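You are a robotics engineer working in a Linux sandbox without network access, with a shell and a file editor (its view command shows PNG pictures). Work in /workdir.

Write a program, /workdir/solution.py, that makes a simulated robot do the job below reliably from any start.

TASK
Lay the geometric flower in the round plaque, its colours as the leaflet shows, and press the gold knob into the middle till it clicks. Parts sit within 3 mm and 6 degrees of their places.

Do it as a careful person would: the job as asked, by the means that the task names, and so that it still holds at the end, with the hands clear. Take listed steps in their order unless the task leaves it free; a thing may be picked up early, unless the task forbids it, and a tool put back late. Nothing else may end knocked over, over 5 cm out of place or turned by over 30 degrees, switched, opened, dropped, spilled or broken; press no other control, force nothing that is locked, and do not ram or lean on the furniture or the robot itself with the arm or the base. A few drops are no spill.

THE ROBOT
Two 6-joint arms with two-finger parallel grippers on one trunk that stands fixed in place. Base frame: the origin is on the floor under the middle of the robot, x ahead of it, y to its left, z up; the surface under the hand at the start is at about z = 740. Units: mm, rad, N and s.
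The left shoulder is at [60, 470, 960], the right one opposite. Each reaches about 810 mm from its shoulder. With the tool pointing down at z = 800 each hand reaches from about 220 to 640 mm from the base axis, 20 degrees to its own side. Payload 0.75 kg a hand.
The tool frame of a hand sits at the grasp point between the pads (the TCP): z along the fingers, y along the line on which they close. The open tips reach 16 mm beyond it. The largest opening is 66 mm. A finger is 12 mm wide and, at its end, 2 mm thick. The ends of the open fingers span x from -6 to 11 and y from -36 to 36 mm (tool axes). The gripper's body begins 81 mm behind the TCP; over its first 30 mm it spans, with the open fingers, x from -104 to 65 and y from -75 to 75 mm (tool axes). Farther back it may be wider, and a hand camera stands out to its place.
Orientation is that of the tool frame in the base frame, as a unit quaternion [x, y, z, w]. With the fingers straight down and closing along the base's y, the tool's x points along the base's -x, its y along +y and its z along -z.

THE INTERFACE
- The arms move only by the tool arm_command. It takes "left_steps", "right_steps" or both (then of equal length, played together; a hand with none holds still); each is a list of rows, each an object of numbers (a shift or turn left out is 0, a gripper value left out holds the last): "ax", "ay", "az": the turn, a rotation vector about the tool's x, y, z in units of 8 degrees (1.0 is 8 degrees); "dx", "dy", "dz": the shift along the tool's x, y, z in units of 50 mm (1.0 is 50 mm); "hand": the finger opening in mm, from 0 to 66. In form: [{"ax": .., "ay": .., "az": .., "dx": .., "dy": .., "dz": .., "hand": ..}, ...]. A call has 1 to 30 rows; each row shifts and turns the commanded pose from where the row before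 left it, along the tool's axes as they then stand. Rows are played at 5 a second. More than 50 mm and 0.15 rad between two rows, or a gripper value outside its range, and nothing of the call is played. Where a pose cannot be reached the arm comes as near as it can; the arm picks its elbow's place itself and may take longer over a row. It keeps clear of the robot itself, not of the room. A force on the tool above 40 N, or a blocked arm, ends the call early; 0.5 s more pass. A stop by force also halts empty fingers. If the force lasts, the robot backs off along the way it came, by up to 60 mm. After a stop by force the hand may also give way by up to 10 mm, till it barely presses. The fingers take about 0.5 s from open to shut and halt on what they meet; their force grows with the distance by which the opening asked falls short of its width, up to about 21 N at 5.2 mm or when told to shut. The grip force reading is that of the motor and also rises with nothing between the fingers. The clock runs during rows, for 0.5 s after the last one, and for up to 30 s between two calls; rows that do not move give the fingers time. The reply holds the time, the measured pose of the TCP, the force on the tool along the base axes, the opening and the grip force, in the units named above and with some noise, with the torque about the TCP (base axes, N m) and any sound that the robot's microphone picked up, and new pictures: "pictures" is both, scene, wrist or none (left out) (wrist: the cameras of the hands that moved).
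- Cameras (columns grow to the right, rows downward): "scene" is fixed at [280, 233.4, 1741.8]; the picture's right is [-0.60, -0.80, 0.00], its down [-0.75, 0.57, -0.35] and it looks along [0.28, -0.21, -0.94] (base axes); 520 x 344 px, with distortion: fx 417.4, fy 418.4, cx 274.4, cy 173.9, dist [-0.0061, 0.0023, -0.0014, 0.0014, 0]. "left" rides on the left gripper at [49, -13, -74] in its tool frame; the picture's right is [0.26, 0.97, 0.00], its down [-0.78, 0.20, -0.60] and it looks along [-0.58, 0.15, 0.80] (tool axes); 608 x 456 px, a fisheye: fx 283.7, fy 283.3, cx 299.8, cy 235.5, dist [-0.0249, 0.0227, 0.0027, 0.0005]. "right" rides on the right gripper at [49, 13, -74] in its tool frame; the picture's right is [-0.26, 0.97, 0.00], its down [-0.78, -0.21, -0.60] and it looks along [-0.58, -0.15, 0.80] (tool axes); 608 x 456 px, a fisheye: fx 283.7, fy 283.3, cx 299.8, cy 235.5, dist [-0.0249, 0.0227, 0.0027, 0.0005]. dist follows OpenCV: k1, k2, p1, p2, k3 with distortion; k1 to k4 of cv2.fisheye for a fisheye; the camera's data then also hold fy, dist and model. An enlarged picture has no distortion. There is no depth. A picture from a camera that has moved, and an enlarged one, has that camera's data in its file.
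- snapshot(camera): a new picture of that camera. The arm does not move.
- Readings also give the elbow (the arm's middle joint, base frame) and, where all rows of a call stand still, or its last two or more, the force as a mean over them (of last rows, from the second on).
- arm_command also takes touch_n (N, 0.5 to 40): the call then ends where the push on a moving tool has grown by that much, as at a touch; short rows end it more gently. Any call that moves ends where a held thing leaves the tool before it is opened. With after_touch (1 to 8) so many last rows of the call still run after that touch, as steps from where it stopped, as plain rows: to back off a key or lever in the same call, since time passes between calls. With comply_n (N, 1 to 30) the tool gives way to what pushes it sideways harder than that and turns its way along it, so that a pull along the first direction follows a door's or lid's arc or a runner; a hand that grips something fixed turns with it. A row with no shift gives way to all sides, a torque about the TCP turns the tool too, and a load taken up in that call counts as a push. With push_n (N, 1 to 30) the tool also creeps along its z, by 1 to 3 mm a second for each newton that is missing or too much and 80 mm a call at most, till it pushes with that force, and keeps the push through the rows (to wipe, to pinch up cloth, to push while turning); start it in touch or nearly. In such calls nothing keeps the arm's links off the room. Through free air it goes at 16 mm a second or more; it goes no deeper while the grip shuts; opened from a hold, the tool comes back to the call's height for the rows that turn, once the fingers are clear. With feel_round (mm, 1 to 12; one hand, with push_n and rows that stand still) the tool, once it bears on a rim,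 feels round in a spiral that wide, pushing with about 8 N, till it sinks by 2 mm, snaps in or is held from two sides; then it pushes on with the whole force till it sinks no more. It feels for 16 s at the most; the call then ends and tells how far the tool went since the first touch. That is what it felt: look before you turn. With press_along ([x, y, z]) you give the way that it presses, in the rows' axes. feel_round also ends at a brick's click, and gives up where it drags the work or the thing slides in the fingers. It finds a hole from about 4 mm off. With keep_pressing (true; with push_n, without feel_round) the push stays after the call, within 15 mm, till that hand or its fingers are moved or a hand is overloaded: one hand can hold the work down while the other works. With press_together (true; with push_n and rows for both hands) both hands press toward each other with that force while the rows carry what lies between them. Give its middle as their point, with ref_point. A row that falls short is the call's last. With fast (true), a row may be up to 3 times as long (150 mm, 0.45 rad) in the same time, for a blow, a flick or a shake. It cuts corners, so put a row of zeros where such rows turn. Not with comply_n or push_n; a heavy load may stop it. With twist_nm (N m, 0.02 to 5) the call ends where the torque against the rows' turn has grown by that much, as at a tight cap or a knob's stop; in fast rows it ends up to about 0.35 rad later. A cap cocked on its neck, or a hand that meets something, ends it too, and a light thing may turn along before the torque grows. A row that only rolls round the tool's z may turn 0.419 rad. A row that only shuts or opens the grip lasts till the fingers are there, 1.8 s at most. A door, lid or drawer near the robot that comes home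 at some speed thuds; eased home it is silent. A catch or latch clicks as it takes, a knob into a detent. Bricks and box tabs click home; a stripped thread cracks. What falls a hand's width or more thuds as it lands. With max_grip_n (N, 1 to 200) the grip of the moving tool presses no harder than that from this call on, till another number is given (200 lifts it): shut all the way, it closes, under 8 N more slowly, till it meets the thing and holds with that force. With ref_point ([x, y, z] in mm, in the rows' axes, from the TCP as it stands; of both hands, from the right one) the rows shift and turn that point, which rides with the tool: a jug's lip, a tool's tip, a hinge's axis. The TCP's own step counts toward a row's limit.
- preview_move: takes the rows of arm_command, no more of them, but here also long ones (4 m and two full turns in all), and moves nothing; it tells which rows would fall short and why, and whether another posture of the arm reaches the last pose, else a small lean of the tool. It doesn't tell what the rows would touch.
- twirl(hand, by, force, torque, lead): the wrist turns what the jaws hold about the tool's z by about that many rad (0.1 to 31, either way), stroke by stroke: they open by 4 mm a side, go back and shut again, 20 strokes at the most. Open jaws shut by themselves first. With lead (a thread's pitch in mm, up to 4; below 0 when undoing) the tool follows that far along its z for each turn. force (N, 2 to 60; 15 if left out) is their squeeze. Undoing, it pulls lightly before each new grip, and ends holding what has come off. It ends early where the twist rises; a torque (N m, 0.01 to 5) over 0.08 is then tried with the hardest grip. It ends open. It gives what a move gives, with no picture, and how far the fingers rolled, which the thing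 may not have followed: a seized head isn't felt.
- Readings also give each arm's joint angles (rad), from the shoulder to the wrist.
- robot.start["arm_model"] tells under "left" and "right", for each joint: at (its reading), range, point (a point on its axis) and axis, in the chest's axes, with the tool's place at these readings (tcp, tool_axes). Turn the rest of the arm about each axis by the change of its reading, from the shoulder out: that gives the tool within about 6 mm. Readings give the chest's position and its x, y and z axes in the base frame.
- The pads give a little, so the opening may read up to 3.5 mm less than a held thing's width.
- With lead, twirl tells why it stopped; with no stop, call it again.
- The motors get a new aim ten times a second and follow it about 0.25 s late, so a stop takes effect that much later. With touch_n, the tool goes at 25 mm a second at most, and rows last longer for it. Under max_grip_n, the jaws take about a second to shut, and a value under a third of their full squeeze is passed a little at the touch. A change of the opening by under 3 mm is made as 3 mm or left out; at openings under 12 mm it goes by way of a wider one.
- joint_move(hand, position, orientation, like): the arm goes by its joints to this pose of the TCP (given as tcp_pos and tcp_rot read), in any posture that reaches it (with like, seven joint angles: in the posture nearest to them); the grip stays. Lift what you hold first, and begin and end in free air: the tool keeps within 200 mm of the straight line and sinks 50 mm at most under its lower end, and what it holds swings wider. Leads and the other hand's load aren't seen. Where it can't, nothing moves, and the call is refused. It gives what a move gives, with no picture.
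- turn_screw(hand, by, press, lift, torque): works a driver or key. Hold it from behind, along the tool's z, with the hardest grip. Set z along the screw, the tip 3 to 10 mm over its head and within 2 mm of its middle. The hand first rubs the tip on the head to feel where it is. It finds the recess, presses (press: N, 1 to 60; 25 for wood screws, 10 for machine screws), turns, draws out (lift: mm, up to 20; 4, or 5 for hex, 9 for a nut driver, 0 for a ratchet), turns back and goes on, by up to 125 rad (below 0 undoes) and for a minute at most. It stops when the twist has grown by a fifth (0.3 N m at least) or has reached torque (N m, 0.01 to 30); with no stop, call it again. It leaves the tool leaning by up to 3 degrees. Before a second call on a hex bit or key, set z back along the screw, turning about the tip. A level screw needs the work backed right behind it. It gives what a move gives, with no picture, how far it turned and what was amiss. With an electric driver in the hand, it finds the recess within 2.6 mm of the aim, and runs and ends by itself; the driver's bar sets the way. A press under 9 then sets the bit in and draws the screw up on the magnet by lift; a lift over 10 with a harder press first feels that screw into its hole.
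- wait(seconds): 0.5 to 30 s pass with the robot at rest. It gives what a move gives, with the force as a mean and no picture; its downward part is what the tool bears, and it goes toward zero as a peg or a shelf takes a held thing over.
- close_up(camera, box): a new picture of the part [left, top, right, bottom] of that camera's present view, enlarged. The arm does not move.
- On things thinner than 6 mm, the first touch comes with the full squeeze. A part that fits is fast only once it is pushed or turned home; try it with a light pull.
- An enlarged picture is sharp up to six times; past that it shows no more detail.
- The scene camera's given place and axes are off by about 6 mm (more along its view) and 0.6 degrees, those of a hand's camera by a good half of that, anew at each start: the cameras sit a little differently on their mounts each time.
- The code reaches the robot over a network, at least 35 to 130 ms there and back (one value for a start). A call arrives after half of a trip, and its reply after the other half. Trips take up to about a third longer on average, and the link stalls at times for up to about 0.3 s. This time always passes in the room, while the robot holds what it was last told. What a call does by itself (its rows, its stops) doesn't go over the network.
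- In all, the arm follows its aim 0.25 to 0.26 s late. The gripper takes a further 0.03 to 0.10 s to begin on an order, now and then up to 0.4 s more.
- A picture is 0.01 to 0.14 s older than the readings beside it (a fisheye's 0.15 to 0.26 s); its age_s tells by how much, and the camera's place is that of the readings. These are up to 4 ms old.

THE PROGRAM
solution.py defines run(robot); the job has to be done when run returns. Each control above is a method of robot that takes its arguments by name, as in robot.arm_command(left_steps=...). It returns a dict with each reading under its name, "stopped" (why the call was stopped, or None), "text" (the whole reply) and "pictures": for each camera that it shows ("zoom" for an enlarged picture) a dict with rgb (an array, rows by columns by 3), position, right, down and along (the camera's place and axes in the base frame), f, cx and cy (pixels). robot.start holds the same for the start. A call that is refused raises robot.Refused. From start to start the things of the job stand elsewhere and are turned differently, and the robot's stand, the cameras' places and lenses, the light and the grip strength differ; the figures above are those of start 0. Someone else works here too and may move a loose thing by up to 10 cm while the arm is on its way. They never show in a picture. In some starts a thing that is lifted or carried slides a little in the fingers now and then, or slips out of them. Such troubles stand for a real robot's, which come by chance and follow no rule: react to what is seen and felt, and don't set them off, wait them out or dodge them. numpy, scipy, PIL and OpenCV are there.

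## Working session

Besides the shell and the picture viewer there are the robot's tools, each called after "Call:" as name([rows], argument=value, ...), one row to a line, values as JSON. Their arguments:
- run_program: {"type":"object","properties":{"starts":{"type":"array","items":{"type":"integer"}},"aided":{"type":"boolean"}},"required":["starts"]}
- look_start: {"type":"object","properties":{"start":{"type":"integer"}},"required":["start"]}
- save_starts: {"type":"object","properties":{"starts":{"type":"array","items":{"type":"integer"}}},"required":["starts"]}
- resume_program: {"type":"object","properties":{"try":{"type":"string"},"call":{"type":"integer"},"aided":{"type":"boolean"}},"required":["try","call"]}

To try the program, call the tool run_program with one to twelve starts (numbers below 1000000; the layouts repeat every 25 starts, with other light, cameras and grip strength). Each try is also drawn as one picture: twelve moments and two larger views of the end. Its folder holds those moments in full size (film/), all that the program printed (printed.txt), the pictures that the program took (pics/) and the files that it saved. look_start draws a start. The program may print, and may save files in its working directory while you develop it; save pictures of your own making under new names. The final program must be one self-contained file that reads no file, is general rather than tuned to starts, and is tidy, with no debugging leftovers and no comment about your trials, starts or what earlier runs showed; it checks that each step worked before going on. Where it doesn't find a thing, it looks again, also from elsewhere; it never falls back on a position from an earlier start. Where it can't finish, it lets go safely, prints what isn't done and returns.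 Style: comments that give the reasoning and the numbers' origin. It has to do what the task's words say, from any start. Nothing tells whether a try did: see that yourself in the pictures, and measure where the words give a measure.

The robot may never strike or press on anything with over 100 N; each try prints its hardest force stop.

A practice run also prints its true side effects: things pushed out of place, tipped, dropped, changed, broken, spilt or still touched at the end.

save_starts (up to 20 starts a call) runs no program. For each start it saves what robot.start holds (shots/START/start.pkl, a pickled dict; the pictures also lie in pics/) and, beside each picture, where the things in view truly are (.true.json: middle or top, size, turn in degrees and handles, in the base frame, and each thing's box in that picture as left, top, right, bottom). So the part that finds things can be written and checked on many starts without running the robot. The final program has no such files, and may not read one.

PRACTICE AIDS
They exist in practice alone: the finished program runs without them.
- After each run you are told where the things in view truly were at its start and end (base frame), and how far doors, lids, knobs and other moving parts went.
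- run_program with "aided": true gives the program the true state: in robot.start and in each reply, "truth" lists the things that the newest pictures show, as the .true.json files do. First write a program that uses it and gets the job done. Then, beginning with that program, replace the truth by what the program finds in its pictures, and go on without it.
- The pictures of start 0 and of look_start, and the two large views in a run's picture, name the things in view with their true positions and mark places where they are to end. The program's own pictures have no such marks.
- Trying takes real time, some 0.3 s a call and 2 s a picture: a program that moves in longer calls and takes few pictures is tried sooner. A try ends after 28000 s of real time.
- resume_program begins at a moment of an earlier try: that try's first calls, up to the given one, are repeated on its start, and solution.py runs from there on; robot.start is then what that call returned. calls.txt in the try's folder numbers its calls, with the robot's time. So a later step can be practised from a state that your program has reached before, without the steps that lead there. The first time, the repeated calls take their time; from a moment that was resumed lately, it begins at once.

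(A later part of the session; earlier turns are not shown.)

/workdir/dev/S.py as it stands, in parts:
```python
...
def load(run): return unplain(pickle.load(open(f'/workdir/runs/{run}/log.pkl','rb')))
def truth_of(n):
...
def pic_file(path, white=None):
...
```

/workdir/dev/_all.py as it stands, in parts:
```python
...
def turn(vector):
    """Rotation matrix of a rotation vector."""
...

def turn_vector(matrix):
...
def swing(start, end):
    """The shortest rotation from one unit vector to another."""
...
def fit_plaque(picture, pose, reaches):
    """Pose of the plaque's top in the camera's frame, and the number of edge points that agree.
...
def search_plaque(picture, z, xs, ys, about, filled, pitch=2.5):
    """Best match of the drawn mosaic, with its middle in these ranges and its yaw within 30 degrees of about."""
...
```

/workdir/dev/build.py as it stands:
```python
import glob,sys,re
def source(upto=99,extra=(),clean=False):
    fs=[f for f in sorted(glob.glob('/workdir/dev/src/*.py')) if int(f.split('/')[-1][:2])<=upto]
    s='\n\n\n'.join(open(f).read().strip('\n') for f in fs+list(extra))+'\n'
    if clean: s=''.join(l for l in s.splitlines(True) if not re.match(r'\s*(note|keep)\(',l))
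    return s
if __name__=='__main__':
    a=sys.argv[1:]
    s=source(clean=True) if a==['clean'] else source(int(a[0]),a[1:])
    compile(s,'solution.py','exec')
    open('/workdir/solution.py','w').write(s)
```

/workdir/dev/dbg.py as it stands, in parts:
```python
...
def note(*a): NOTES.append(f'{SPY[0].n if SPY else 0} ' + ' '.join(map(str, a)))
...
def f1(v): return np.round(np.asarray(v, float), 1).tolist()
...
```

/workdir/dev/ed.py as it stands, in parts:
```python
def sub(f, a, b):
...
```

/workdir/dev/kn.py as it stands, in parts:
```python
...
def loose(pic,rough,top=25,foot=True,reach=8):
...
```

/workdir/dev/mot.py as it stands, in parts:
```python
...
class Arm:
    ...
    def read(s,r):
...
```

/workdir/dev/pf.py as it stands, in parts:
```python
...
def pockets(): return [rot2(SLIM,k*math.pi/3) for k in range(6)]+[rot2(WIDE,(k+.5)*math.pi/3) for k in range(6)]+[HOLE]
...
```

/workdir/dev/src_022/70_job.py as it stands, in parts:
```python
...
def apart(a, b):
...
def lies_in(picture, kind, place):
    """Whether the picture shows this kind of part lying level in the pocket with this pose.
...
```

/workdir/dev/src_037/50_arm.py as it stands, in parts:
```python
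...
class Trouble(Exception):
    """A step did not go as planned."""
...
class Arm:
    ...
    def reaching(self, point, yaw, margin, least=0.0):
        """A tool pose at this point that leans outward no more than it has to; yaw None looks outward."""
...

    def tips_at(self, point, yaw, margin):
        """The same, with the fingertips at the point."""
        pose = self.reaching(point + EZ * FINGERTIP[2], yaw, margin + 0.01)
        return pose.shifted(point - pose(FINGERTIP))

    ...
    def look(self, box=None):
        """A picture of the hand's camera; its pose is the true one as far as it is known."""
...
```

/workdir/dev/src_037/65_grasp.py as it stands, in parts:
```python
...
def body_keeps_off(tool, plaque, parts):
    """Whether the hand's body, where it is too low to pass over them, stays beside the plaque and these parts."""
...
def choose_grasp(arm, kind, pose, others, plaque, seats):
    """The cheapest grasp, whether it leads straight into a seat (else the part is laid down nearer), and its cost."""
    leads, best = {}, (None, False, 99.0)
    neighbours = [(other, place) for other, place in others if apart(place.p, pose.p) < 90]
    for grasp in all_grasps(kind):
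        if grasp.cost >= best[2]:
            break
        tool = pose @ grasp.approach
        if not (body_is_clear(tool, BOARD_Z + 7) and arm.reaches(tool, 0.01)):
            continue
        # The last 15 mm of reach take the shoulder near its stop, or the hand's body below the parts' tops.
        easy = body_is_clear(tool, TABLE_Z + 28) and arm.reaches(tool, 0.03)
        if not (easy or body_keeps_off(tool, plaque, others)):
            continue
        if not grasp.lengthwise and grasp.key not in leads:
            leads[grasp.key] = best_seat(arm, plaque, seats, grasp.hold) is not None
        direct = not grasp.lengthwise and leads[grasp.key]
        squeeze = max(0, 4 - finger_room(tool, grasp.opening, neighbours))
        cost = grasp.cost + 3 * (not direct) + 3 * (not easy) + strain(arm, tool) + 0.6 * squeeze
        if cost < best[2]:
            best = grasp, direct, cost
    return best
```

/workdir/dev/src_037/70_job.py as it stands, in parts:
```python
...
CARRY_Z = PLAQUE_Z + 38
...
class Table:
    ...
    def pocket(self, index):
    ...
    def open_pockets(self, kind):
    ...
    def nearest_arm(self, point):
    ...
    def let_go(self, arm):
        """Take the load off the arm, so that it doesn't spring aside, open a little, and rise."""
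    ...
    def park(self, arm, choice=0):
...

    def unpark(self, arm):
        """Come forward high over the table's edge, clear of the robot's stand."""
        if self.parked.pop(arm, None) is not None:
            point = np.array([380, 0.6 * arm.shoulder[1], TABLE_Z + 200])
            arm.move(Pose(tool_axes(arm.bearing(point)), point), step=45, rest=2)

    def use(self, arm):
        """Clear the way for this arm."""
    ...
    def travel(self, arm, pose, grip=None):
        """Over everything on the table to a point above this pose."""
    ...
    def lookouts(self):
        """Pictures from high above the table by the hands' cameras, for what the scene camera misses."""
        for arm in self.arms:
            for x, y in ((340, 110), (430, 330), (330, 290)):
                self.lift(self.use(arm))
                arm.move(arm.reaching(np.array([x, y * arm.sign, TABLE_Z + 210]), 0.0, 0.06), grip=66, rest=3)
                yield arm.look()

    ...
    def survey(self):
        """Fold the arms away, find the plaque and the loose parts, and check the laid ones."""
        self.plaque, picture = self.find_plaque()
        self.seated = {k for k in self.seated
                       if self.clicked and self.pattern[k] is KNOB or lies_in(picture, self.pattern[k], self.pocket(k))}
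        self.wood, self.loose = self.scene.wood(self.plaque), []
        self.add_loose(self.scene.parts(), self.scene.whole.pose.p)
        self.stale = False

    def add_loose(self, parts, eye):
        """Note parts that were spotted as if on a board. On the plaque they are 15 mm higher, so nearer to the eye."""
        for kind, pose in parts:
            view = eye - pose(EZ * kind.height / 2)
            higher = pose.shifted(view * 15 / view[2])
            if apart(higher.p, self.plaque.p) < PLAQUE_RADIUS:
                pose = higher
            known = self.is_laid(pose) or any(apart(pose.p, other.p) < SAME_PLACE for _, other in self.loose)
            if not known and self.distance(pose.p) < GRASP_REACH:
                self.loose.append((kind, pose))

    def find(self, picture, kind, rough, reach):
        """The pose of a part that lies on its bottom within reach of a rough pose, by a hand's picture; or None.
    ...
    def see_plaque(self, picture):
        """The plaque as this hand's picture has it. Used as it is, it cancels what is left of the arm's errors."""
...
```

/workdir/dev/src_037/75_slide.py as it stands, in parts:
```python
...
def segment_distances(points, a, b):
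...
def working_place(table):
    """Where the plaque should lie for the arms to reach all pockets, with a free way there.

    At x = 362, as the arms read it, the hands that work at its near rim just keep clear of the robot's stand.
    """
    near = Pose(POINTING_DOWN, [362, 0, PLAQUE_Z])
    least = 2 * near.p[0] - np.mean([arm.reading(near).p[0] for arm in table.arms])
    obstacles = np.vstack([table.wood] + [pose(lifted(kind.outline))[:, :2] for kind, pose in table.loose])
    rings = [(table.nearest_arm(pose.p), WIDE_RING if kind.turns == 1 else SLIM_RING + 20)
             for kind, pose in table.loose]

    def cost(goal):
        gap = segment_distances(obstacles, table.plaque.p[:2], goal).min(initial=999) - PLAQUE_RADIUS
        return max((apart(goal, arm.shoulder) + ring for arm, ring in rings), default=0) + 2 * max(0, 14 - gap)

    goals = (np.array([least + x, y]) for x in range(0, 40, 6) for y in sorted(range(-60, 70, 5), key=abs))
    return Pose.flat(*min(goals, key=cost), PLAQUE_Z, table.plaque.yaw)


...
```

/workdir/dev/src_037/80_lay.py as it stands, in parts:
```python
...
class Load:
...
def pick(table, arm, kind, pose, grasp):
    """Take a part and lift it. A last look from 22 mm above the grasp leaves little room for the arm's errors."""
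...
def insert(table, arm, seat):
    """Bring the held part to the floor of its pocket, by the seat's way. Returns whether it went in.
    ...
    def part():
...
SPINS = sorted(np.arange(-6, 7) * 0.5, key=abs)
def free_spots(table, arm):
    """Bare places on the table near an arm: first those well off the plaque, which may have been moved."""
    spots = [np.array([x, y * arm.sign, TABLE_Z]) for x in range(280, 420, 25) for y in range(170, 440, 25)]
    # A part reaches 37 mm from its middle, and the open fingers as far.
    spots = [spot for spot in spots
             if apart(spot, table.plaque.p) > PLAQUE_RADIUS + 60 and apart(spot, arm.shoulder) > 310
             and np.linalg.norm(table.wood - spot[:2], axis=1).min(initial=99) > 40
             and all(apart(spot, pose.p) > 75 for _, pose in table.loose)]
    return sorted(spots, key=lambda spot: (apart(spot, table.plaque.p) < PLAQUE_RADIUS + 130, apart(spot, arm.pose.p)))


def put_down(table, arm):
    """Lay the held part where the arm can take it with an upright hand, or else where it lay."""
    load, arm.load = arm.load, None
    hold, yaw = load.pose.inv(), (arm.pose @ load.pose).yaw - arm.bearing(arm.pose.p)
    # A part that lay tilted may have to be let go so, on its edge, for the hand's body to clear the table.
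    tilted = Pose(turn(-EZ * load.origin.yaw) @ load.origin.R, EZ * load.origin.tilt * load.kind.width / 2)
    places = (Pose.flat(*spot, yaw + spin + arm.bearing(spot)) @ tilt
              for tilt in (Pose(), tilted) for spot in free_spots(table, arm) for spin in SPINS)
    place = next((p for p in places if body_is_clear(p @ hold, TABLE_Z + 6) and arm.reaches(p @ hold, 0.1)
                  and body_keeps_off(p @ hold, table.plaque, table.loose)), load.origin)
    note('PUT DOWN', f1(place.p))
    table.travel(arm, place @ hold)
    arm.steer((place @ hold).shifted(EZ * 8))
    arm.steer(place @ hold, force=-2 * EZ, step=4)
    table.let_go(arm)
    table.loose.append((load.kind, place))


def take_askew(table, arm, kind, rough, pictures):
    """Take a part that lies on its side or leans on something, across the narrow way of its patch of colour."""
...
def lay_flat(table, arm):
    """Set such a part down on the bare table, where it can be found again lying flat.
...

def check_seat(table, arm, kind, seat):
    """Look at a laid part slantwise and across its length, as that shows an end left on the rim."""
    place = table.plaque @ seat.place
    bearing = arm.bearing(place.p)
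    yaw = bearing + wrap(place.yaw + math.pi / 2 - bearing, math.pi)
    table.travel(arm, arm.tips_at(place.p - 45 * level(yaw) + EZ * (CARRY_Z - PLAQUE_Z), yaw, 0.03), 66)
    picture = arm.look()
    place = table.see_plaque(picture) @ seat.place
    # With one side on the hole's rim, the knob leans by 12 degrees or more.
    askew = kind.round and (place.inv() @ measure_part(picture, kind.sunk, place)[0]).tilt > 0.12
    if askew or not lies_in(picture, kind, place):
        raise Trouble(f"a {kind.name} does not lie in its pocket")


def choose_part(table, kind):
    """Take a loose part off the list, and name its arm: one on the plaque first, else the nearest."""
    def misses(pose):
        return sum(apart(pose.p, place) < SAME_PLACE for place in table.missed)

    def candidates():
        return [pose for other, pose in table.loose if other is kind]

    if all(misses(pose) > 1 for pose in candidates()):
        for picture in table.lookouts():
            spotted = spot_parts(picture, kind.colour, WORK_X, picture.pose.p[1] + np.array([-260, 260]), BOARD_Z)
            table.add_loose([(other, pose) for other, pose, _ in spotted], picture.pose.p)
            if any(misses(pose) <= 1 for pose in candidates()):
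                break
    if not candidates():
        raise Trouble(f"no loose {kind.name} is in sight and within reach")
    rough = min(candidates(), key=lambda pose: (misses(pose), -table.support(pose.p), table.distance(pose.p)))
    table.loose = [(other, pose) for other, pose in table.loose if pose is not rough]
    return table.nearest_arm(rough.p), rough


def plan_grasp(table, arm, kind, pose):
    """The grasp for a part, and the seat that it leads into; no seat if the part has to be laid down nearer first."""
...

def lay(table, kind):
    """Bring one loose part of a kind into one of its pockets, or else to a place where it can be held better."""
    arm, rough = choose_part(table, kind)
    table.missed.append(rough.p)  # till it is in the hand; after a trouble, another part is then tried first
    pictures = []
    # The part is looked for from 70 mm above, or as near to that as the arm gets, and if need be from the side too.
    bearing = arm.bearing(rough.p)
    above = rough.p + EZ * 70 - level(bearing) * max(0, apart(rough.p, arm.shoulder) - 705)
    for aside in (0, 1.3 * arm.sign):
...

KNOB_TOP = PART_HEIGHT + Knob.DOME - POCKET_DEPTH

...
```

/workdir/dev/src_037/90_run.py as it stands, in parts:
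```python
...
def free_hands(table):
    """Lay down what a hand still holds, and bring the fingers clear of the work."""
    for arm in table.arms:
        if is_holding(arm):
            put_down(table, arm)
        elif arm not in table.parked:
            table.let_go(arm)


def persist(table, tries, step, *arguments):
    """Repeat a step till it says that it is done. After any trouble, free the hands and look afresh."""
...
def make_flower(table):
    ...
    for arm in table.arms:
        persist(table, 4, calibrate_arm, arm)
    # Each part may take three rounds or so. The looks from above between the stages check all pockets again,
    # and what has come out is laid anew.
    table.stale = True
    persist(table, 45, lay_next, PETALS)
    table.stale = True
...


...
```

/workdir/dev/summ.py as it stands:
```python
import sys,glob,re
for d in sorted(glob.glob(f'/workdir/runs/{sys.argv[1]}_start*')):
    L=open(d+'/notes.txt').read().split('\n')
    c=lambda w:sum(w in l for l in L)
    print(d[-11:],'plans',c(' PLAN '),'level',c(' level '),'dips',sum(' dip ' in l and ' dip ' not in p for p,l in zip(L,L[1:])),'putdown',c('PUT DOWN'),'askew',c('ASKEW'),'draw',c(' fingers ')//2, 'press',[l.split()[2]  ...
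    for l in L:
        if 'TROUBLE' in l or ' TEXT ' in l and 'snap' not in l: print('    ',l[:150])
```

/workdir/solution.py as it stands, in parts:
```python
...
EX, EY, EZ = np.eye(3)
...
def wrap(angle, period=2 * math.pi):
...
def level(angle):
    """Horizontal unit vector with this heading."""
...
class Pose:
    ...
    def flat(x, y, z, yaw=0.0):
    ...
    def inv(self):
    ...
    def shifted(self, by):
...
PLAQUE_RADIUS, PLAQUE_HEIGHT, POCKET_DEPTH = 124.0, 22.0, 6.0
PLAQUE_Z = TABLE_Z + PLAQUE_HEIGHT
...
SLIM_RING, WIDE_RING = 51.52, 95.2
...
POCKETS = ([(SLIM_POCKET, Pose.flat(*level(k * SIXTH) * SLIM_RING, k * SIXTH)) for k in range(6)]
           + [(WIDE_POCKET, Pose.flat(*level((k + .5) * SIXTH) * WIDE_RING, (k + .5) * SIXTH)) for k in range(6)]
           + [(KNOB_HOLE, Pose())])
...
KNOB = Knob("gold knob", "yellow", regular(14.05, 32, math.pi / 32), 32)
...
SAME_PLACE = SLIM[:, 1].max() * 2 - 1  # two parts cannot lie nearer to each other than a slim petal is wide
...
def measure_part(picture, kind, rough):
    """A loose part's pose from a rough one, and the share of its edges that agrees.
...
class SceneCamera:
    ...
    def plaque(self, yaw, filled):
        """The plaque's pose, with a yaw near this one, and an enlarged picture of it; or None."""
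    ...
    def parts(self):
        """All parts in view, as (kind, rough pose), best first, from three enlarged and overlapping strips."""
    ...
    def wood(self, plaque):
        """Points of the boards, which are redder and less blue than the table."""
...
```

```bash
cd /workdir/dev; python3 - <<'E'
from ed import sub
# arm: nearest handy point
sub('50_arm.py','''    def tips_at(self, point, yaw, margin):''','''    def short_of(self, point):
        """The point, drawn in to where a leaning hand can still turn freely to look."""
        return point - level(self.bearing(point)) * max(0, apart(point, self.shoulder) - 705)

    def tips_at(self, point, yaw, margin):''')
# table
sub('70_job.py','''    def unpark(self, arm):''','''    def fold(self):
        for arm in self.arms:
            if arm not in self.parked:
                self.park(arm)

    def unpark(self, arm):''')
sub('70_job.py','''                for arm in self.arms:
                    self.park(arm)
                if self.scene.white is None:''','''                self.fold()
                if self.scene.white is None:''')
sub('70_job.py','''        self.seated = {k for k in self.seated
                       if self.clicked and self.pattern[k] is KNOB or lies_in(picture, self.pattern[k], self.pocket(k))}
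        self.wood, self.loose = self.scene.wood(self.plaque), []
        self.add_loose(self.scene.parts(), self.scene.whole.pose.p)
        self.stale = False
''','''        self.wood, parts = self.scene.wood(self.plaque), self.scene.parts()
        # A folded arm may hide a pocket, so a laid part counts as gone only once a hand's camera misses it too.
        unseen = [k for k in self.seated if not lies_in(picture, self.pattern[k], self.pocket(k))]
        note('UNSEEN', unseen)
        for k in sorted(unseen, key=lambda k: self.pocket(k).p[1]):
            if not self.holds(self.nearest_arm(self.pocket(k).p), k):
                self.seated.remove(k)
        self.fold()
        self.loose = []
        self.add_loose(parts, self.scene.whole.pose.p)
        self.stale = False

    def holds(self, arm, index):
        """Whether a pocket has its part. A look slantwise and across its length shows an end left on the rim."""
        kind, place = self.pattern[index], self.pocket(index)
        if kind is KNOB and self.clicked:
            return True
        bearing = arm.bearing(place.p)
        yaw = bearing + wrap(place.yaw + math.pi / 2 - bearing, math.pi)
        above = arm.short_of(place.p - 45 * level(yaw) + EZ * (CARRY_Z - PLAQUE_Z))
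        self.travel(self.use(arm), arm.tips_at(above, yaw, 0.03), 66)
        picture = arm.look()
        place = self.see_plaque(picture) @ POCKETS[index][1]
        # With one side on the hole's rim, the knob leans by 12 degrees or more.
        askew = kind.round and (place.inv() @ measure_part(picture, kind.sunk, place)[0]).tilt > 0.12
        note('askew', askew)
        return not askew and lies_in(picture, kind, place)
''')
sub('70_job.py','''    def add_loose(self, parts, eye):''','''    def align(self):
        """The shift that both arms' errors share is the scene camera's own, and is put right there."""
        shift = np.r_[np.mean([arm.errors[6:8] for arm in self.arms], 0), 0]
        note('ALIGN', f1(shift))
        for arm in self.arms:
            arm.errors[6:9] -= shift
        self.scene.fix, self.stale = self.scene.fix.shifted(-shift), True

    def add_loose(self, parts, eye):''')
# working place
sub('75_slide.py','''    rings = [(table.nearest_arm(pose.p), WIDE_RING if kind.turns == 1 else SLIM_RING + 20)
             for kind, pose in table.loose]

    def cost(goal):
        gap = segment_distances(obstacles, table.plaque.p[:2], goal).min(initial=999) - PLAQUE_RADIUS
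        return max((apart(goal, arm.shoulder) + ring for arm, ring in rings), default=0) + 2 * max(0, 14 - gap)

    goals = (np.array([least + x, y]) for x in range(0, 40, 6) for y in sorted(range(-60, 70, 5), key=abs))
    return Pose.flat(*min(goals, key=cost), PLAQUE_Z, table.plaque.yaw)
''','''    jobs = {(table.nearest_arm(pose.p), k) for kind, pose in table.loose for k in table.open_pockets(kind)}

    def reach(arm, pocket):
        """A hand can lean along a pocket's length, which adds 110 mm to its reach, but not across it."""
        return apart(pocket.p, arm.shoulder) - 110 * abs(math.cos(pocket.yaw - arm.bearing(pocket.p)))

    def cost(goal):
        gap = segment_distances(obstacles, table.plaque.p[:2], goal.p[:2]).min(initial=999) - PLAQUE_RADIUS
        return max((reach(arm, goal @ POCKETS[k][1]) for arm, k in jobs), default=0) + 2 * max(0, 14 - gap)

    return min((Pose.flat(least + x, y, PLAQUE_Z, table.plaque.yaw)
                for x in range(0, 40, 6) for y in sorted(range(-60, 70, 5), key=abs)), key=cost)
''')
# grasp
sub('65_grasp.py','''        if not (easy or body_keeps_off(tool, plaque, others)):''','''        if not body_keeps_off(tool, plaque, [] if easy else others):''')
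# laying
sub('80_lay.py','for y in range(170, 440, 25)]','for y in range(120, 440, 25)]')
sub('80_lay.py','''def put_down(table, arm):
    """Lay the held part where the arm can take it with an upright hand, or else where it lay."""
    load, arm.load = arm.load, None
    hold, yaw = load.pose.inv(), (arm.pose @ load.pose).yaw - arm.bearing(arm.pose.p)
''','''def put_down(table, arm, taker):
    """Lay the held part where the taker can best take it, or else where it lay; returns that pose.

    For the other arm, it has to lie as near to it as may be and point at it, so that its hand can lean.
    """
    load, arm.load = arm.load, None
    hold, yaw = load.pose.inv(), (arm.pose @ load.pose).yaw - arm.bearing(arm.pose.p)
    spots, spins = free_spots(table, arm), [yaw + spin for spin in SPINS]
    if taker is not arm:
        spots, spins = sorted(spots, key=lambda spot: apart(spot, taker.shoulder)), (0, math.pi)
''')
sub('80_lay.py','''    places = (Pose.flat(*spot, yaw + spin + arm.bearing(spot)) @ tilt
              for tilt in (Pose(), tilted) for spot in free_spots(table, arm) for spin in SPINS)
''','''    places = (Pose.flat(*spot, taker.bearing(spot) + spin) @ tilt
              for tilt in (Pose(), tilted) for spot in spots for spin in spins)
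''')
sub('80_lay.py',"note('PUT DOWN', f1(place.p))","note('PUT DOWN', f1(place.p), arm.side, 'for', taker.side)")
sub('80_lay.py','''    table.loose.append((load.kind, place))
''','''    return place
''')
s=open('src/80_lay.py').read()
a=s.index('def check_seat'); b=s.index('def choose_part')
s=s[:a]+s[b:]
a=s.index('def lay(table, kind):'); b=s.index('KNOB_TOP =')
s=s[:a]+'''def locate(table, arm, kind, rough):
    """A part's pose from 70 mm above, and if need be from the side too. One that lies askew is laid flat instead."""
    pictures = []
    for aside in (0, 1.3 * arm.sign):
        above = arm.reaching(arm.short_of(rough.p + EZ * 70), arm.bearing(rough.p) + aside, 0.03)
        table.travel(table.use(arm), above, 66)
        pictures.append(arm.look())
        pose = table.find(pictures[-1], kind, rough, 70)
        if pose:
            # If what was found is a neighbour, the part that was looked for takes its place on the list.
            table.loose = [(other, rough if other is kind and apart(place.p, pose.p) < SAME_PLACE else place)
                           for other, place in table.loose]
            return pose
    take_askew(table, arm, kind, rough, pictures)
    lay_flat(table, arm)
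    return None


def lay(table, kind):
    """Bring one loose part of a kind into one of its pockets.

    If it does not go in as it is held, it is laid down and taken afresh, and after that passed to the other arm.
    """
    rough = choose_part(table, kind)
    first = table.nearest_arm(rough.p)
    second = table.other(first)
    for arm, taker in ((first, first), (first, second), (second, second), (second, first), (first, first)):
        table.missed.append(rough.p)  # till it is in the hand; after a trouble, another part is then tried first
        pose = locate(table, arm, kind, rough)
        if pose is None:
            return
        grasp, seat = plan_grasp(table, arm, kind, pose)
        pick(table, arm, kind, pose, grasp)
        table.missed.pop()
        if kind is KNOB:
            table.clicks_before_knob = table.link.clicks
        if seat and any(insert(table, arm, seat) for _ in range(3)):
            table.let_go(arm)
            if not table.holds(arm, seat.index):
                raise Trouble(f"a {kind.name} does not lie in its pocket")
            table.seated.add(seat.index)
            return
        rough = put_down(table, arm, taker)
    raise Trouble(f"a {kind.name} does not go into its pocket")


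'''+s[b:]
open('src/80_lay.py','w').write(s)
sub('80_lay.py','''"""Take a loose part off the list, and name its arm: one on the plaque first, else the nearest."""''','''"""Take a loose part off the list: one on the plaque first, else the nearest."""''')
sub('80_lay.py','    return table.nearest_arm(rough.p), rough\n','    return rough\n')
sub('90_run.py','put_down(table, arm)','put_down(table, arm, arm)')
sub('90_run.py','''    for arm in table.arms:
        if arm not in table.parked:
            table.park(arm)
''','''    table.fold()
''')
sub('90_run.py','''    # Each part may take three rounds or so. The looks from above between the stages check all pockets again,
    # and what has come out is laid anew.
    table.stale = True
    persist(table, 45''','''    table.align()
    # Each part may take three rounds or so. The looks from above between the stages check all pockets again,
    # and what has come out is laid anew.
    persist(table, 45''')
E
python3 build.py clean; python3 und.py; awk 'length>120' ../solution.py; python3 build.py 99 dbg.py
```

```text
undefined set() | unknown attrs {'RING', 'BALL', 'DOME'} | unused ['run']
```

Call:
run_program(starts=[41,37,112,107])

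```text
start 41: the program ran to its end; ended at 949 s after 602 calls; force stops 0; side effects: none; picture: runs/041_start41/film.png
truly, at the start (base frame, mm): round plaque middle [543.0, -48.0, 751.0], turned -88.0 degrees; yellow petal middle [387.0, 326.0, 748.0], turned 123.0 degrees; teal petal middle [478.0, 205.0, 754.0], turned -5.0 degrees; yellow petal middle [481.0, 310.0, 753.0], turned 170.0 degrees; teal petal middle [478.0, 141.0, 754.0], turned 3.0 degrees; yellow petal middle [577.0, 152.0, 754.0], turned -26.0 degrees; teal petal middle [564.0, 205.0, 754.0], turned 4.0 degrees; blue petal middle [512.0, -284.0, 754.0], turned 88.0 degrees; green petal middle [673.0, -272.0, 753.0], turned -179.0 degrees; blue petal middle [460.0, -254.0, 754.0], turned -86.0 degrees; green petal middle [421.0, -370.0, 753.0], turned -25.0 degrees; blue petal middle [543.0, -356.0, 754.0], turned -20.0 degrees; green petal middle [675.0, -407.0, 752.0], turned 120.0 degrees; gold knob middle [659.0, 213.0, 756.0], turned 108.0 degrees; wide petal board middle [548.0, -315.0, 743.0], turned -90.0 degrees; slim petal board middle [548.0, 205.0, 743.0], turned -90.0 degrees
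truly, at the end (base frame, mm): round plaque middle [535.0, -47.0, 751.0], turned -86.0 degrees; yellow petal middle [538.0, -98.0, 765.0], turned -86.0 degrees; teal petal middle [581.0, -69.0, 765.0], turned -26.0 degrees; yellow petal middle [577.0, -17.0, 765.0], turned -144.0 degrees; teal petal middle [491.0, -75.0, 765.0], turned -146.0 degrees; yellow petal middle [487.0, -24.0, 765.0], turned -25.0 degrees; teal petal middle [530.0, 5.0, 765.0], turned -86.0 degrees; blue petal middle [584.0, -119.0, 764.0], turned -56.0 degrees; green petal middle [496.0, -126.0, 765.0], turned -116.0 degrees; blue petal middle [572.0, 33.0, 765.0], turned 64.0 degrees; green petal middle [621.0, -40.0, 765.0], turned 4.0 degrees; blue petal middle [446.0, -53.0, 765.0], turned -176.0 degrees; green petal middle [484.0, 26.0, 765.0], turned 124.0 degrees; gold knob middle [535.0, -47.0, 767.0], turned 38.0 degrees
The flower is laid and the knob has clicked.
calls 602 t 947.9

start 37: the program ran to its end; ended at 936 s after 607 calls; force stops 0; side effects: none; picture: runs/041_start37/film.png
truly, at the start (base frame, mm): round plaque middle [558.0, 8.0, 751.0], turned -86.0 degrees; yellow petal middle [475.0, 322.0, 754.0], turned 11.0 degrees; teal petal middle [479.0, 258.0, 754.0], turned -1.0 degrees; yellow petal middle [560.0, 328.0, 754.0], turned -4.0 degrees; teal petal middle [483.0, 195.0, 754.0], turned 7.0 degrees; yellow petal middle [593.0, 186.0, 754.0], turned -10.0 degrees; teal petal middle [565.0, 264.0, 754.0], turned 8.0 degrees; blue petal middle [508.0, -221.0, 754.0], turned 14.0 degrees; green petal middle [515.0, -285.0, 754.0], turned -178.0 degrees; blue petal middle [665.0, -177.0, 754.0], turned -40.0 degrees; green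 petal middle [483.0, -359.0, 754.0], turned -155.0 degrees; blue petal middle [670.0, -291.0, 754.0], turned 94.0 degrees; green petal middle [591.0, -220.0, 754.0], turned -78.0 degrees; gold knob middle [657.0, 337.0, 756.0], turned 126.0 degrees; wide petal board middle [560.0, -279.0, 743.0], turned -83.0 degrees; slim petal board middle [549.0, 263.0, 743.0], turned -86.0 degrees
truly, at the end (base frame, mm): round plaque middle [539.0, 8.0, 751.0], turned -86.0 degrees; yellow petal middle [542.0, -44.0, 765.0], turned -86.0 degrees; teal petal middle [585.0, -15.0, 765.0], turned -27.0 degrees; yellow petal middle [582.0, 37.0, 765.0], turned 35.0 degrees; teal petal middle [496.0, -21.0, 765.0], turned -146.0 degrees; yellow petal middle [492.0, 31.0, 765.0], turned 153.0 degrees; teal petal middle [535.0, 60.0, 765.0], turned -86.0 degrees; blue petal middle [587.0, -64.0, 765.0], turned -56.0 degrees; green petal middle [490.0, 81.0, 765.0], turned 124.0 degrees; blue petal middle [452.0, 3.0, 765.0], turned -176.0 degrees; green petal middle [626.0, 13.0, 765.0], turned 4.0 degrees; blue petal middle [578.0, 87.0, 765.0], turned 64.0 degrees; green petal middle [500.0, -71.0, 765.0], turned -116.0 degrees; gold knob middle [539.0, 8.0, 767.0], turned 65.0 degrees; slim petal board middle [549.0, 263.0, 743.0], turned -86.0 degrees
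   STOPPED 297 stopped in row 6 (right hand): the held thing left the tool; the comma
Looking again: stopped in row 6 (right hand): the held thing left the tool; the commanded pose is now the measured one
The flower is laid and the knob has clicked.
calls 607 t 935.0

start 112: the program ran to its end; ended at 911 s after 562 calls; force stops 0; side effects: none; picture: runs/041_start112/film.png
truly, at the start (base frame, mm): round plaque middle [558.0, 8.0, 751.0], turned -86.0 degrees; yellow petal middle [475.0, 322.0, 754.0], turned 11.0 degrees; teal petal middle [479.0, 258.0, 754.0], turned -1.0 degrees; yellow petal middle [560.0, 328.0, 754.0], turned -4.0 degrees; teal petal middle [483.0, 195.0, 754.0], turned 7.0 degrees; yellow petal middle [593.0, 186.0, 754.0], turned -10.0 degrees; teal petal middle [565.0, 264.0, 754.0], turned 8.0 degrees; blue petal middle [508.0, -221.0, 754.0], turned 14.0 degrees; green petal middle [515.0, -285.0, 754.0], turned -178.0 degrees; blue petal middle [665.0, -177.0, 754.0], turned -40.0 degrees; green petal middle [483.0, -359.0, 754.0], turned -155.0 degrees; blue petal middle [670.0, -291.0, 754.0], turned 94.0 degrees; green petal middle [591.0, -220.0, 754.0], turned -78.0 degrees; gold knob middle [657.0, 337.0, 756.0], turned 126.0 degrees; wide petal board middle [560.0, -279.0, 743.0], turned -83.0 degrees; slim petal board middle [549.0, 263.0, 743.0], turned -86.0 degrees
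truly, at the end (base frame, mm): round plaque middle [544.0, 10.0, 751.0], turned -84.0 degrees; yellow petal middle [549.0, -42.0, 765.0], turned -85.0 degrees; teal petal middle [591.0, -12.0, 765.0], turned -26.0 degrees; yellow petal middle [586.0, 40.0, 765.0], turned 37.0 degrees; teal petal middle [501.0, -20.0, 765.0], turned -144.0 degrees; yellow petal middle [496.0, 31.0, 765.0], turned 154.0 degrees; teal petal middle [539.0, 61.0, 765.0], turned -85.0 degrees; blue petal middle [595.0, -61.0, 765.0], turned -54.0 degrees; green petal middle [493.0, 81.0, 765.0], turned 126.0 degrees; blue petal middle [458.0, 1.0, 765.0], turned -175.0 degrees; green petal middle [631.0, 18.0, 765.0], turned 6.0 degrees; blue petal middle [580.0, 90.0, 765.0], turned 66.0 degrees; green petal middle [507.0, -70.0, 765.0], turned -114.0 degrees; gold knob middle [544.0, 10.0, 767.0], turned 40.0 degrees; slim petal board middle [549.0, 263.0, 743.0], turned -86.0 degrees; wide petal board middle [560.0, -279.0, 743.0], turned -83.0 degrees
The flower is laid and the knob has clicked.
calls 562 t 911.3

start 107: the program ran to its end; ended at 1388 s after 906 calls; force stops 1, the hardest at 40 N; side effects: none; picture: runs/041_start107/film.png
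truly, at the start (base frame, mm): round plaque middle [558.0, -5.0, 751.0], turned -90.0 degrees; yellow petal middle [478.0, 319.0, 754.0], turned 7.0 degrees; teal petal middle [478.0, 255.0, 754.0], turned -5.0 degrees; yellow petal middle [661.0, 364.0, 753.0], turned 116.0 degrees; teal petal middle [478.0, 191.0, 754.0], turned 3.0 degrees; yellow petal middle [544.0, 189.0, 754.0], turned 106.0 degrees; teal petal middle [564.0, 255.0, 754.0], turned 4.0 degrees; blue petal middle [456.0, -203.0, 754.0], turned -29.0 degrees; green petal middle [611.0, -367.0, 754.0], turned -67.0 degrees; blue petal middle [566.0, -179.0, 754.0], turned 108.0 degrees; green petal middle [441.0, -329.0, 754.0], turned 173.0 degrees; blue petal middle [670.0, -238.0, 753.0], turned -79.0 degrees; green petal middle [605.0, -287.0, 754.0], turned 104.0 degrees; gold knob middle [599.0, 201.0, 756.0], turned 10.0 degrees; slim petal board middle [548.0, 255.0, 743.0], turned -90.0 degrees; wide petal board middle [548.0, -265.0, 743.0], turned -90.0 degrees
truly, at the end (base frame, mm): round plaque middle [549.0, -6.0, 751.0], turned -92.0 degrees; yellow petal middle [546.0, -57.0, 765.0], turned -92.0 degrees; teal petal middle [592.0, -33.0, 765.0], turned 147.0 degrees; yellow petal middle [504.0, 22.0, 765.0], turned -32.0 degrees; teal petal middle [502.0, -30.0, 765.0], turned -152.0 degrees; yellow petal middle [594.0, 19.0, 765.0], turned 29.0 degrees; teal petal middle [550.0, 47.0, 765.0], turned -93.0 degrees; blue petal middle [589.0, -82.0, 765.0], turned -62.0 degrees; green petal middle [501.0, -80.0, 764.0], turned -122.0 degrees; blue petal middle [460.0, -3.0, 765.0], turned 178.0 degrees; green petal middle [635.0, -9.0, 765.0], turned -2.0 degrees; blue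 petal middle [595.0, 68.0, 765.0], turned 58.0 degrees; green petal middle [507.0, 72.0, 765.0], turned 118.0 degrees; gold knob middle [549.0, -6.0, 767.0], turned -3.0 degrees; slim petal board middle [548.0, 255.0, 743.0], turned -90.0 degrees
Looking again: a teal petal did not come between the fingers
   STOPPED 449 stopped in row 8 (right hand): the force on the tool passed its limit 
Looking again: stopped in row 8 (right hand): the force on the tool passed its limit at 40 N (the readings are from after the stop); the commanded pose is now the measured one
Looking again: a blue petal is not where it was seen
Looking again: a blue petal is not where it was seen
The flower is laid and the knob has clicked.
calls 906 t 1388.2
```

```bash
cd /workdir; ls runs | tail -8; cd dev; python3 summ.py 041; for s in 41 37 112 107; do echo == $s; grep "ALIGN\|PUT DOWN\|UNSEEN\|ASKEW\|LAY FLAT\|direct False" ../runs/041_start$s/notes.txt | cut -c1-120 | tr '\n' ';'; echo; grep DRAW ../runs/041_start$s/notes.txt | sed -n '1p;2p;$p'; done
```

```text
037_start42
037_start45
037_start46
038_start41
041_start107
041_start112
041_start37
041_start41
41_start107 plans 14 level 13 dips 13 putdown 1 askew 2 draw 2 press ['18']
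     303 TROUBLE a teal petal did not come between the fingers 
     449 TROUBLE stopped in row 8 (right hand): the force on the tool passed its limit at 40 N (the readings are from after the stop); the commanded pose i
     482 TROUBLE a blue petal is not where it was seen 
     563 TROUBLE a blue petal is not where it was seen 
41_start112 plans 14 level 13 dips 13 putdown 1 askew 0 draw 2 press ['13']
041_start37 plans 17 level 14 dips 14 putdown 3 askew 0 draw 2 press ['18']
     297 TROUBLE stopped in row 6 (right hand): the held thing left the tool; the commanded pose is now the measured one 
041_start41 plans 14 level 16 dips 16 putdown 1 askew 0 draw 2 press ['13']
== 41
10 UNSEEN [];59 ALIGN [7.0, 17.9, 0.0];65 UNSEEN [];96 UNSEEN [];367 PLAN green petal pocket 7 direct False lengthwise False [0.0, 0.63] cost 6.0 opening 54.5;375 PUT DOWN [405.0, -370.0, 740.0] right for right;441 UNSEEN [1, 2, 3, 7, 8];525 UNSEEN [1, 2, 3, 7, 8, 12];545 UNSEEN [1, 2, 3, 7, 8, 12];602 UNSEEN [];
65 DRAW [542.8, -42.9, 762.0] 32.4 goal [361.4, -10.0, 762.0] 32.4
96 DRAW [362.1, -8.5, 762.0] 34.9 goal [361.4, -10.0, 762.0] 32.4
455 DRAW [361.1, -8.6, 762.0] 34.9 goal [361.4, -10.0, 762.0] 32.4
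== 37
10 UNSEEN [];61 ALIGN [5.7, 6.5, 0.0];67 UNSEEN [];99 UNSEEN [];304 UNSEEN [];307 PLAN blue petal pocket 6 direct False lengthwise True [0.0, -0.84] cost 8.3 opening 66.0;315 PUT DOWN [405.0, -270.0, 740.0] right for right;364 PLAN blue petal pocket 6 direct False lengthwise True [0.0, 0.84] cost 8.3 opening 66.0;374 PUT DOWN [405.0, -270.0, 740.0] right for right;382 PLAN blue petal pocket 6 direct False lengthwise False [0.0, 0.0] cost 3.0 opening 51.9;389 PUT DOWN [280.0, -170.0, 740.0] right for left;512 UNSEEN [];557 UNSEEN [];563 UNSEEN [];607 UNSEEN [];
67 DRAW [557.2, 3.6, 762.0] 33.2 goal [362.3, 10.0, 762.0] 33.2
99 DRAW [364.7, 9.8, 762.0] 34.5 goal [362.3, 10.0, 762.0] 33.2
512 DRAW [364.7, 9.8, 762.0] 34.5 goal [362.3, 10.0, 762.0] 33.2
== 112
10 UNSEEN [];61 ALIGN [-7.1, -3.6, 0.0];67 UNSEEN [];99 UNSEEN [];313 PLAN blue petal pocket 8 direct False lengthwise True [0.0, -0.84] cost 8.3 opening 66.0;320 PUT DOWN [380.0, -245.0, 740.0] right for right;437 UNSEEN [2, 5];488 UNSEEN [2, 5];502 UNSEEN [2, 5];553 UNSEEN [2, 5];
67 DRAW [556.1, 3.6, 762.0] 33.3 goal [360.9, 10.0, 762.0] 33.3
99 DRAW [361.4, 9.7, 762.0] 34.2 goal [360.9, 10.0, 762.0] 33.3
445 DRAW [359.8, 10.4, 762.0] 34.4 goal [360.9, 10.0, 762.0] 33.3
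== 107
28 UNSEEN [];112 ALIGN [9.9, 4.4, 0.0];135 UNSEEN [];184 UNSEEN [];295 ASKEW teal petal [552.6, 242.9, 755.0] 180.0 17.0;329 UNSEEN [];438 PLAN blue petal pocket 6 direct False lengthwise True [0.0, -0.63] cost 16.2 opening 66.0;446 PUT DOWN [405.0, -370.0, 740.0] right for right;477 UNSEEN [];507 UNSEEN [];512 ASKEW blue petal [412.8, -367.9, 755.0] 166.8 33.8;521 LAY FLAT [405.0, -370.0, 748.0] 0.75 [-137.0, 0.0, -163.9] -22.3;558 UNSEEN [];588 UNSEEN [];718 UNSEEN [11];789 UNSEEN [11];817 UNSEEN [11];884 UNSEEN [2, 3, 4, 5, 8, 9, 10, 11, 12];
135 DRAW [555.7, -20.1, 762.0] 28.1 goal [361.8, 5.0, 762.0] 28.1
184 DRAW [361.1, 7.7, 762.0] 28.1 goal [361.8, 5.0, 762.0] 28.1
723 DRAW [362.8, 7.5, 762.0] 28.1 goal [361.8, 5.0, 762.0] 28.1
```

View /workdir/runs/041_start107/film.png

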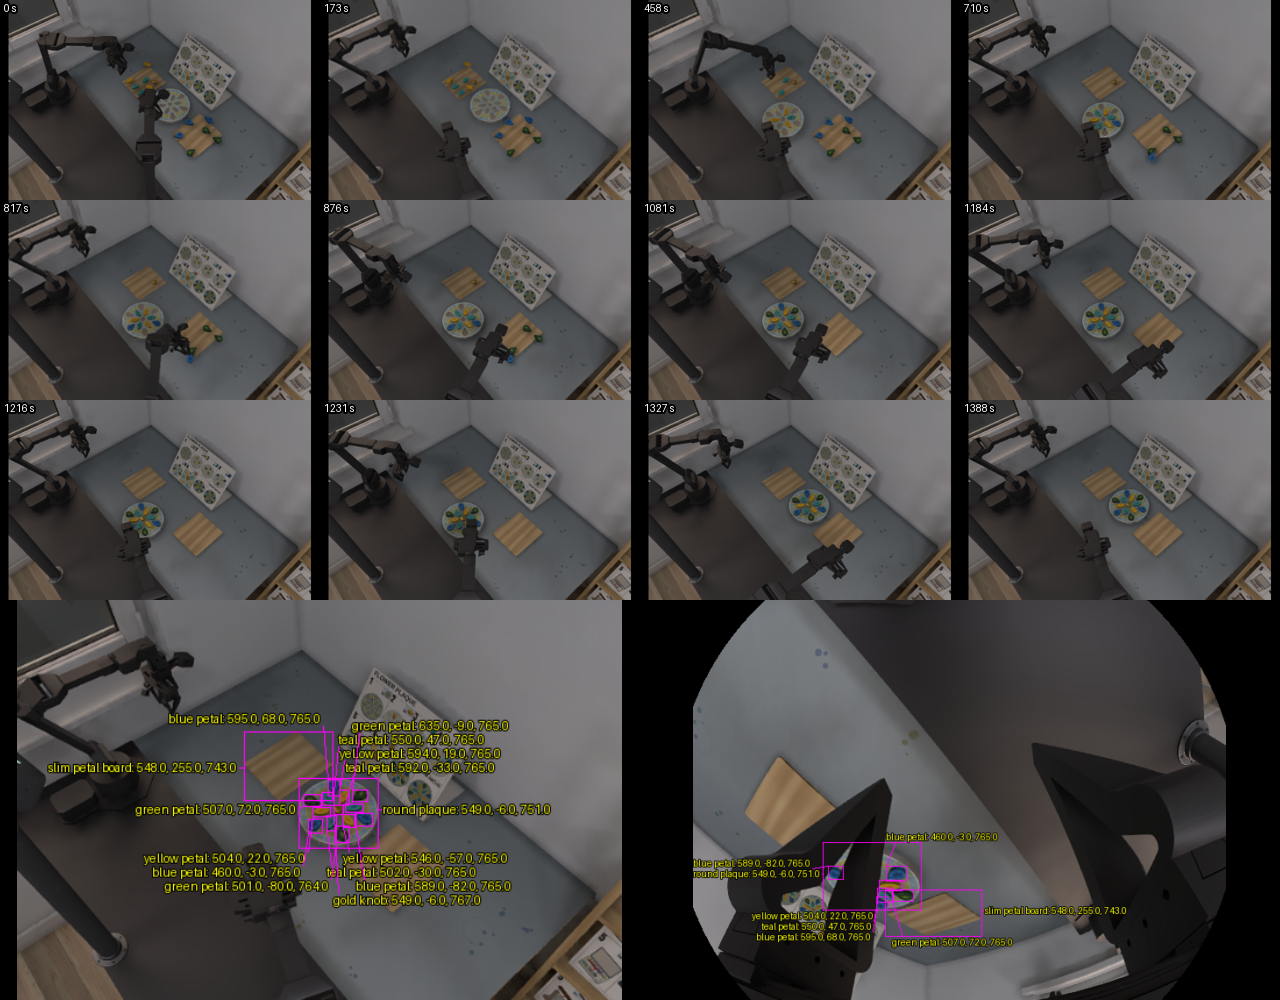

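```bash
cd /workdir/runs/041_start107; grep "scene plaque" notes.txt | cut -c1-75 | head -14; echo ...; grep "scene plaque" notes.txt | tail -7 | cut -c1-75; echo; awk '$1>=284 && $1<=303' notes.txt | grep -v "fits\|feel" | cut -c1-130 | head -24; echo; awk '$1>=428 && $1<=450' notes.txt | grep -v "fits" | cut -c1-150 | head -40
```

```text
6 scene plaque 777 [561.3, 11.8, 810.4] [0.6, -1.2, 29.9]
10 scene plaque 776 [561.3, 11.8, 810.4] [0.6, -1.2, 29.9]
14 scene plaque 777 [561.3, 11.8, 810.4] [0.6, -1.2, 29.9]
18 scene plaque 779 [561.3, 11.8, 810.4] [0.6, -1.2, 29.9]
53 scene plaque 775 [561.3, 11.8, 810.5] [0.6, -1.2, 29.9]
57 scene plaque 781 [561.3, 11.8, 810.4] [0.6, -1.2, 29.9]
61 scene plaque 777 [561.3, 11.8, 810.4] [0.6, -1.2, 29.9]
65 scene plaque 774 [561.3, 11.8, 810.4] [0.6, -1.2, 29.9]
95 scene plaque 776 [561.3, 11.8, 810.5] [0.6, -1.2, 29.9]
99 scene plaque 775 [561.3, 11.8, 810.4] [0.6, -1.2, 29.9]
103 scene plaque 777 [561.3, 11.8, 810.5] [0.6, -1.2, 29.9]
107 scene plaque 776 [561.3, 11.8, 810.5] [0.6, -1.2, 29.9]
114 scene plaque 774 [551.4, 7.3, 810.5] [0.6, -1.2, 29.9]
118 scene plaque 779 [551.4, 7.4, 810.4] [0.6, -1.2, 29.9]
...
800 scene plaque 566 [356.7, 28.8, 808.8] [0.6, -1.2, 29.8]
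804 scene plaque 555 [356.7, 28.7, 808.9] [0.5, -1.2, 29.8]
808 scene plaque 398 [356.5, 28.4, 809.5] [0.5, -1.2, 29.8]
863 scene plaque 574 [542.0, 6.6, 810.5] [0.6, -1.2, 28.0]
867 scene plaque 569 [541.9, 6.5, 810.8] [0.6, -1.1, 28.0]
871 scene plaque 568 [541.9, 6.4, 810.9] [0.6, -1.2, 28.0]
875 scene plaque 572 [542.0, 6.7, 810.5] [0.6, -1.2, 28.0]

284 ahead [0.6, 0.5, -6.7] [0.0, -7.6, -0.1] [7.0, -8.3, -5.0]
285 half  [0.3, 0.4, -6.8] [0.2, 0.5, -5.0] [0.1, -3.8, 0.2] [0.1, 4.6, 3.6]
286 level [0.4, 0.5, -6.7] [0.0, -0.1, 0.1] [-2.8, 5.0, 5.2]
291 plaque 0 488 [-0.1, -0.1, -0.1] [-0.0, 0.0, -0.1]
291 askew False
291 seated teal petal [-0.2, 0.8, 0.9] 0.2 0.88 aside 0.1
291 DRAW [362.7, 7.2, 762.0] 28.1 goal [361.8, 5.0, 762.0] 28.1
293 find teal petal [494.6, 304.4, 745.7] [0.0, 0.0, 171.9] 0.0
293 find teal petal [494.6, 304.4, 745.7] [0.0, 0.0, 171.9] 0.0
295 find teal petal [494.6, 304.4, 745.7] [0.0, 0.0, 171.9] 0.0
295 find teal petal [494.6, 304.4, 745.7] [0.0, 0.0, 171.9] 0.0
295 ASKEW teal petal [552.6, 242.9, 755.0] 180.0 17.0
303 width 0.0
303 TROUBLE a teal petal did not come between the fingers 

428 ahead [0.9, -0.7, -2.7] [0.2, -5.9, 0.6] [-6.3, -4.7, 1.6]
429 half  [0.7, -0.6, -4.0] [0.7, -0.3, -2.2] [0.1, -2.8, 0.5] [-0.2, 5.3, 1.0]
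430 half  [0.8, -0.4, -5.0] [0.7, -0.1, -3.1] [0.2, -3.0, 0.5] [-0.3, 6.2, -1.0]
431 level [0.8, 0.3, -6.3] [0.1, 0.1, 0.5] [1.9, 8.3, -1.0]
436 plaque 0 354 [0.4, -0.6, -1.2] [0.0, -0.0, -0.1]
436 askew False
436 seated blue petal [-0.4, -0.1, -1.1] 0.8 0.94 aside 0.7
436 DRAW [361.2, 7.7, 762.0] 28.0 goal [361.8, 5.0, 762.0] 28.1
438 find blue petal [690.2, -213.6, 745.7] [0.0, 0.0, -73.5] 0.0
438 find blue petal [690.2, -213.6, 745.7] [0.0, 0.0, -73.5] 0.0
438 find blue petal [664.1, -261.9, 743.6] [-14.3, 2.9, -80.5] 0.93
438 PLAN blue petal pocket 6 direct False lengthwise True [0.0, -0.63] cost 16.2 opening 66.0
442 find blue petal [663.7, -262.2, 743.9] [-15.0, 2.2, -81.3] 0.99
442 find blue petal [663.7, -262.2, 743.9] [-15.0, 2.2, -81.3] 0.99
442 find blue petal [663.7, -262.2, 743.9] [-15.0, 2.2, -81.3] 0.99
442 find blue petal [663.7, -262.2, 744.0] [-15.0, 2.2, -81.3] 0.99
444 pick err [-0.6, 0.5, -0.0]
445 width 54.6
446 PUT DOWN [405.0, -370.0, 740.0] right for right
449 STOPPED stopped in row 8 (right hand): the force on the tool passed its limit at 40 N (the readings are from after the stop); the commanded pose i
449 TROUBLE stopped in row 8 (right hand): the force on the tool passed its limit at 40 N (the readings are from after the stop); the commanded pose i
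```

```bash
cd /workdir/dev; cat > w2.py <<'E'
from S import *
import re,os
truth={20:(558,-5),21:(586,-50),22:(574,52),23:(558,45),24:(521,0)}
for n in range(20):
    t=[x for x in truth_of(n) if x['name']=='round plaque']
    if t: truth[n]=tuple(t[0]['centre'][:2])
seen_starts={}
for d in sorted(glob.glob('/workdir/runs/*_start*')):
    n=int(d.split('start')[-1])
    if int(d.split('/')[-1][:3])>=20 and os.path.exists(d+'/pics/007_zoom.png') and os.path.exists(d+'/pics/006_scene.png'): seen_starts[n]=d
E=[]
for n,d in sorted(seen_starts.items()):
    if n%25 not in truth: continue
    whole,pic=pic_file(d+'/pics/006_scene.png'),pic_file(d+'/pics/007_zoom.png')
    rough=search_plaque(whole,PLAQUE_Z,np.array([250,700]),np.array([-280,320]),0,())
    pose,agree=fit_plaque(pic,pic.pose.inv()@rough,(6,5,4,4,2.5,1.5,0.8,0.6)); s=pic.pose@pose; eye=pic.pose.p
    errs=[]
    for w in (0,0.7,1):
        v=turn(w*turn_vector(swing(s.R[:,2],EZ)))@(s.p-eye); p=eye+v*(PLAQUE_Z-eye[2])/v[2]
        errs.append(apart(p,np.array(truth[n%25])))
    E.append(errs+[s.p[2]-762,(s.p[2]-762)/np.linalg.norm(s.p-eye)*100,math.degrees(s.tilt)])
    if max(errs)>20 or agree<500: print(n,agree,f1(eye),f1(E[-1]))
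E=np.array(E); print(len(E),'mean',E[:,:3].mean(0),'max',abs(E).max(0))
E
python3 w2.py
```

```text
15 770 [124.6, -117.8, 2083.6] [21.0, 10.6, 6.4, 18.8, 1.4, 0.6]
22 775 [217.1, 119.6, 1756.2] [21.3, 10.9, 7.1, 18.3, 1.8, 0.8]
40 768 [32.8, -82.8, 2220.2] [27.1, 11.7, 5.2, 12.6, 0.8, 0.8]
41 768 [-267.8, -1046.8, 2065.1] [23.8, 13.6, 9.7, 19.9, 1.1, 0.4]
107 777 [-104.7, -762.7, 2236.7] [50.3, 15.2, 4.6, 48.4, 2.8, 1.3]
61 mean [10.44  6.24  6.15] max [50.3  15.21 13.65 48.44  2.76  1.33]
```

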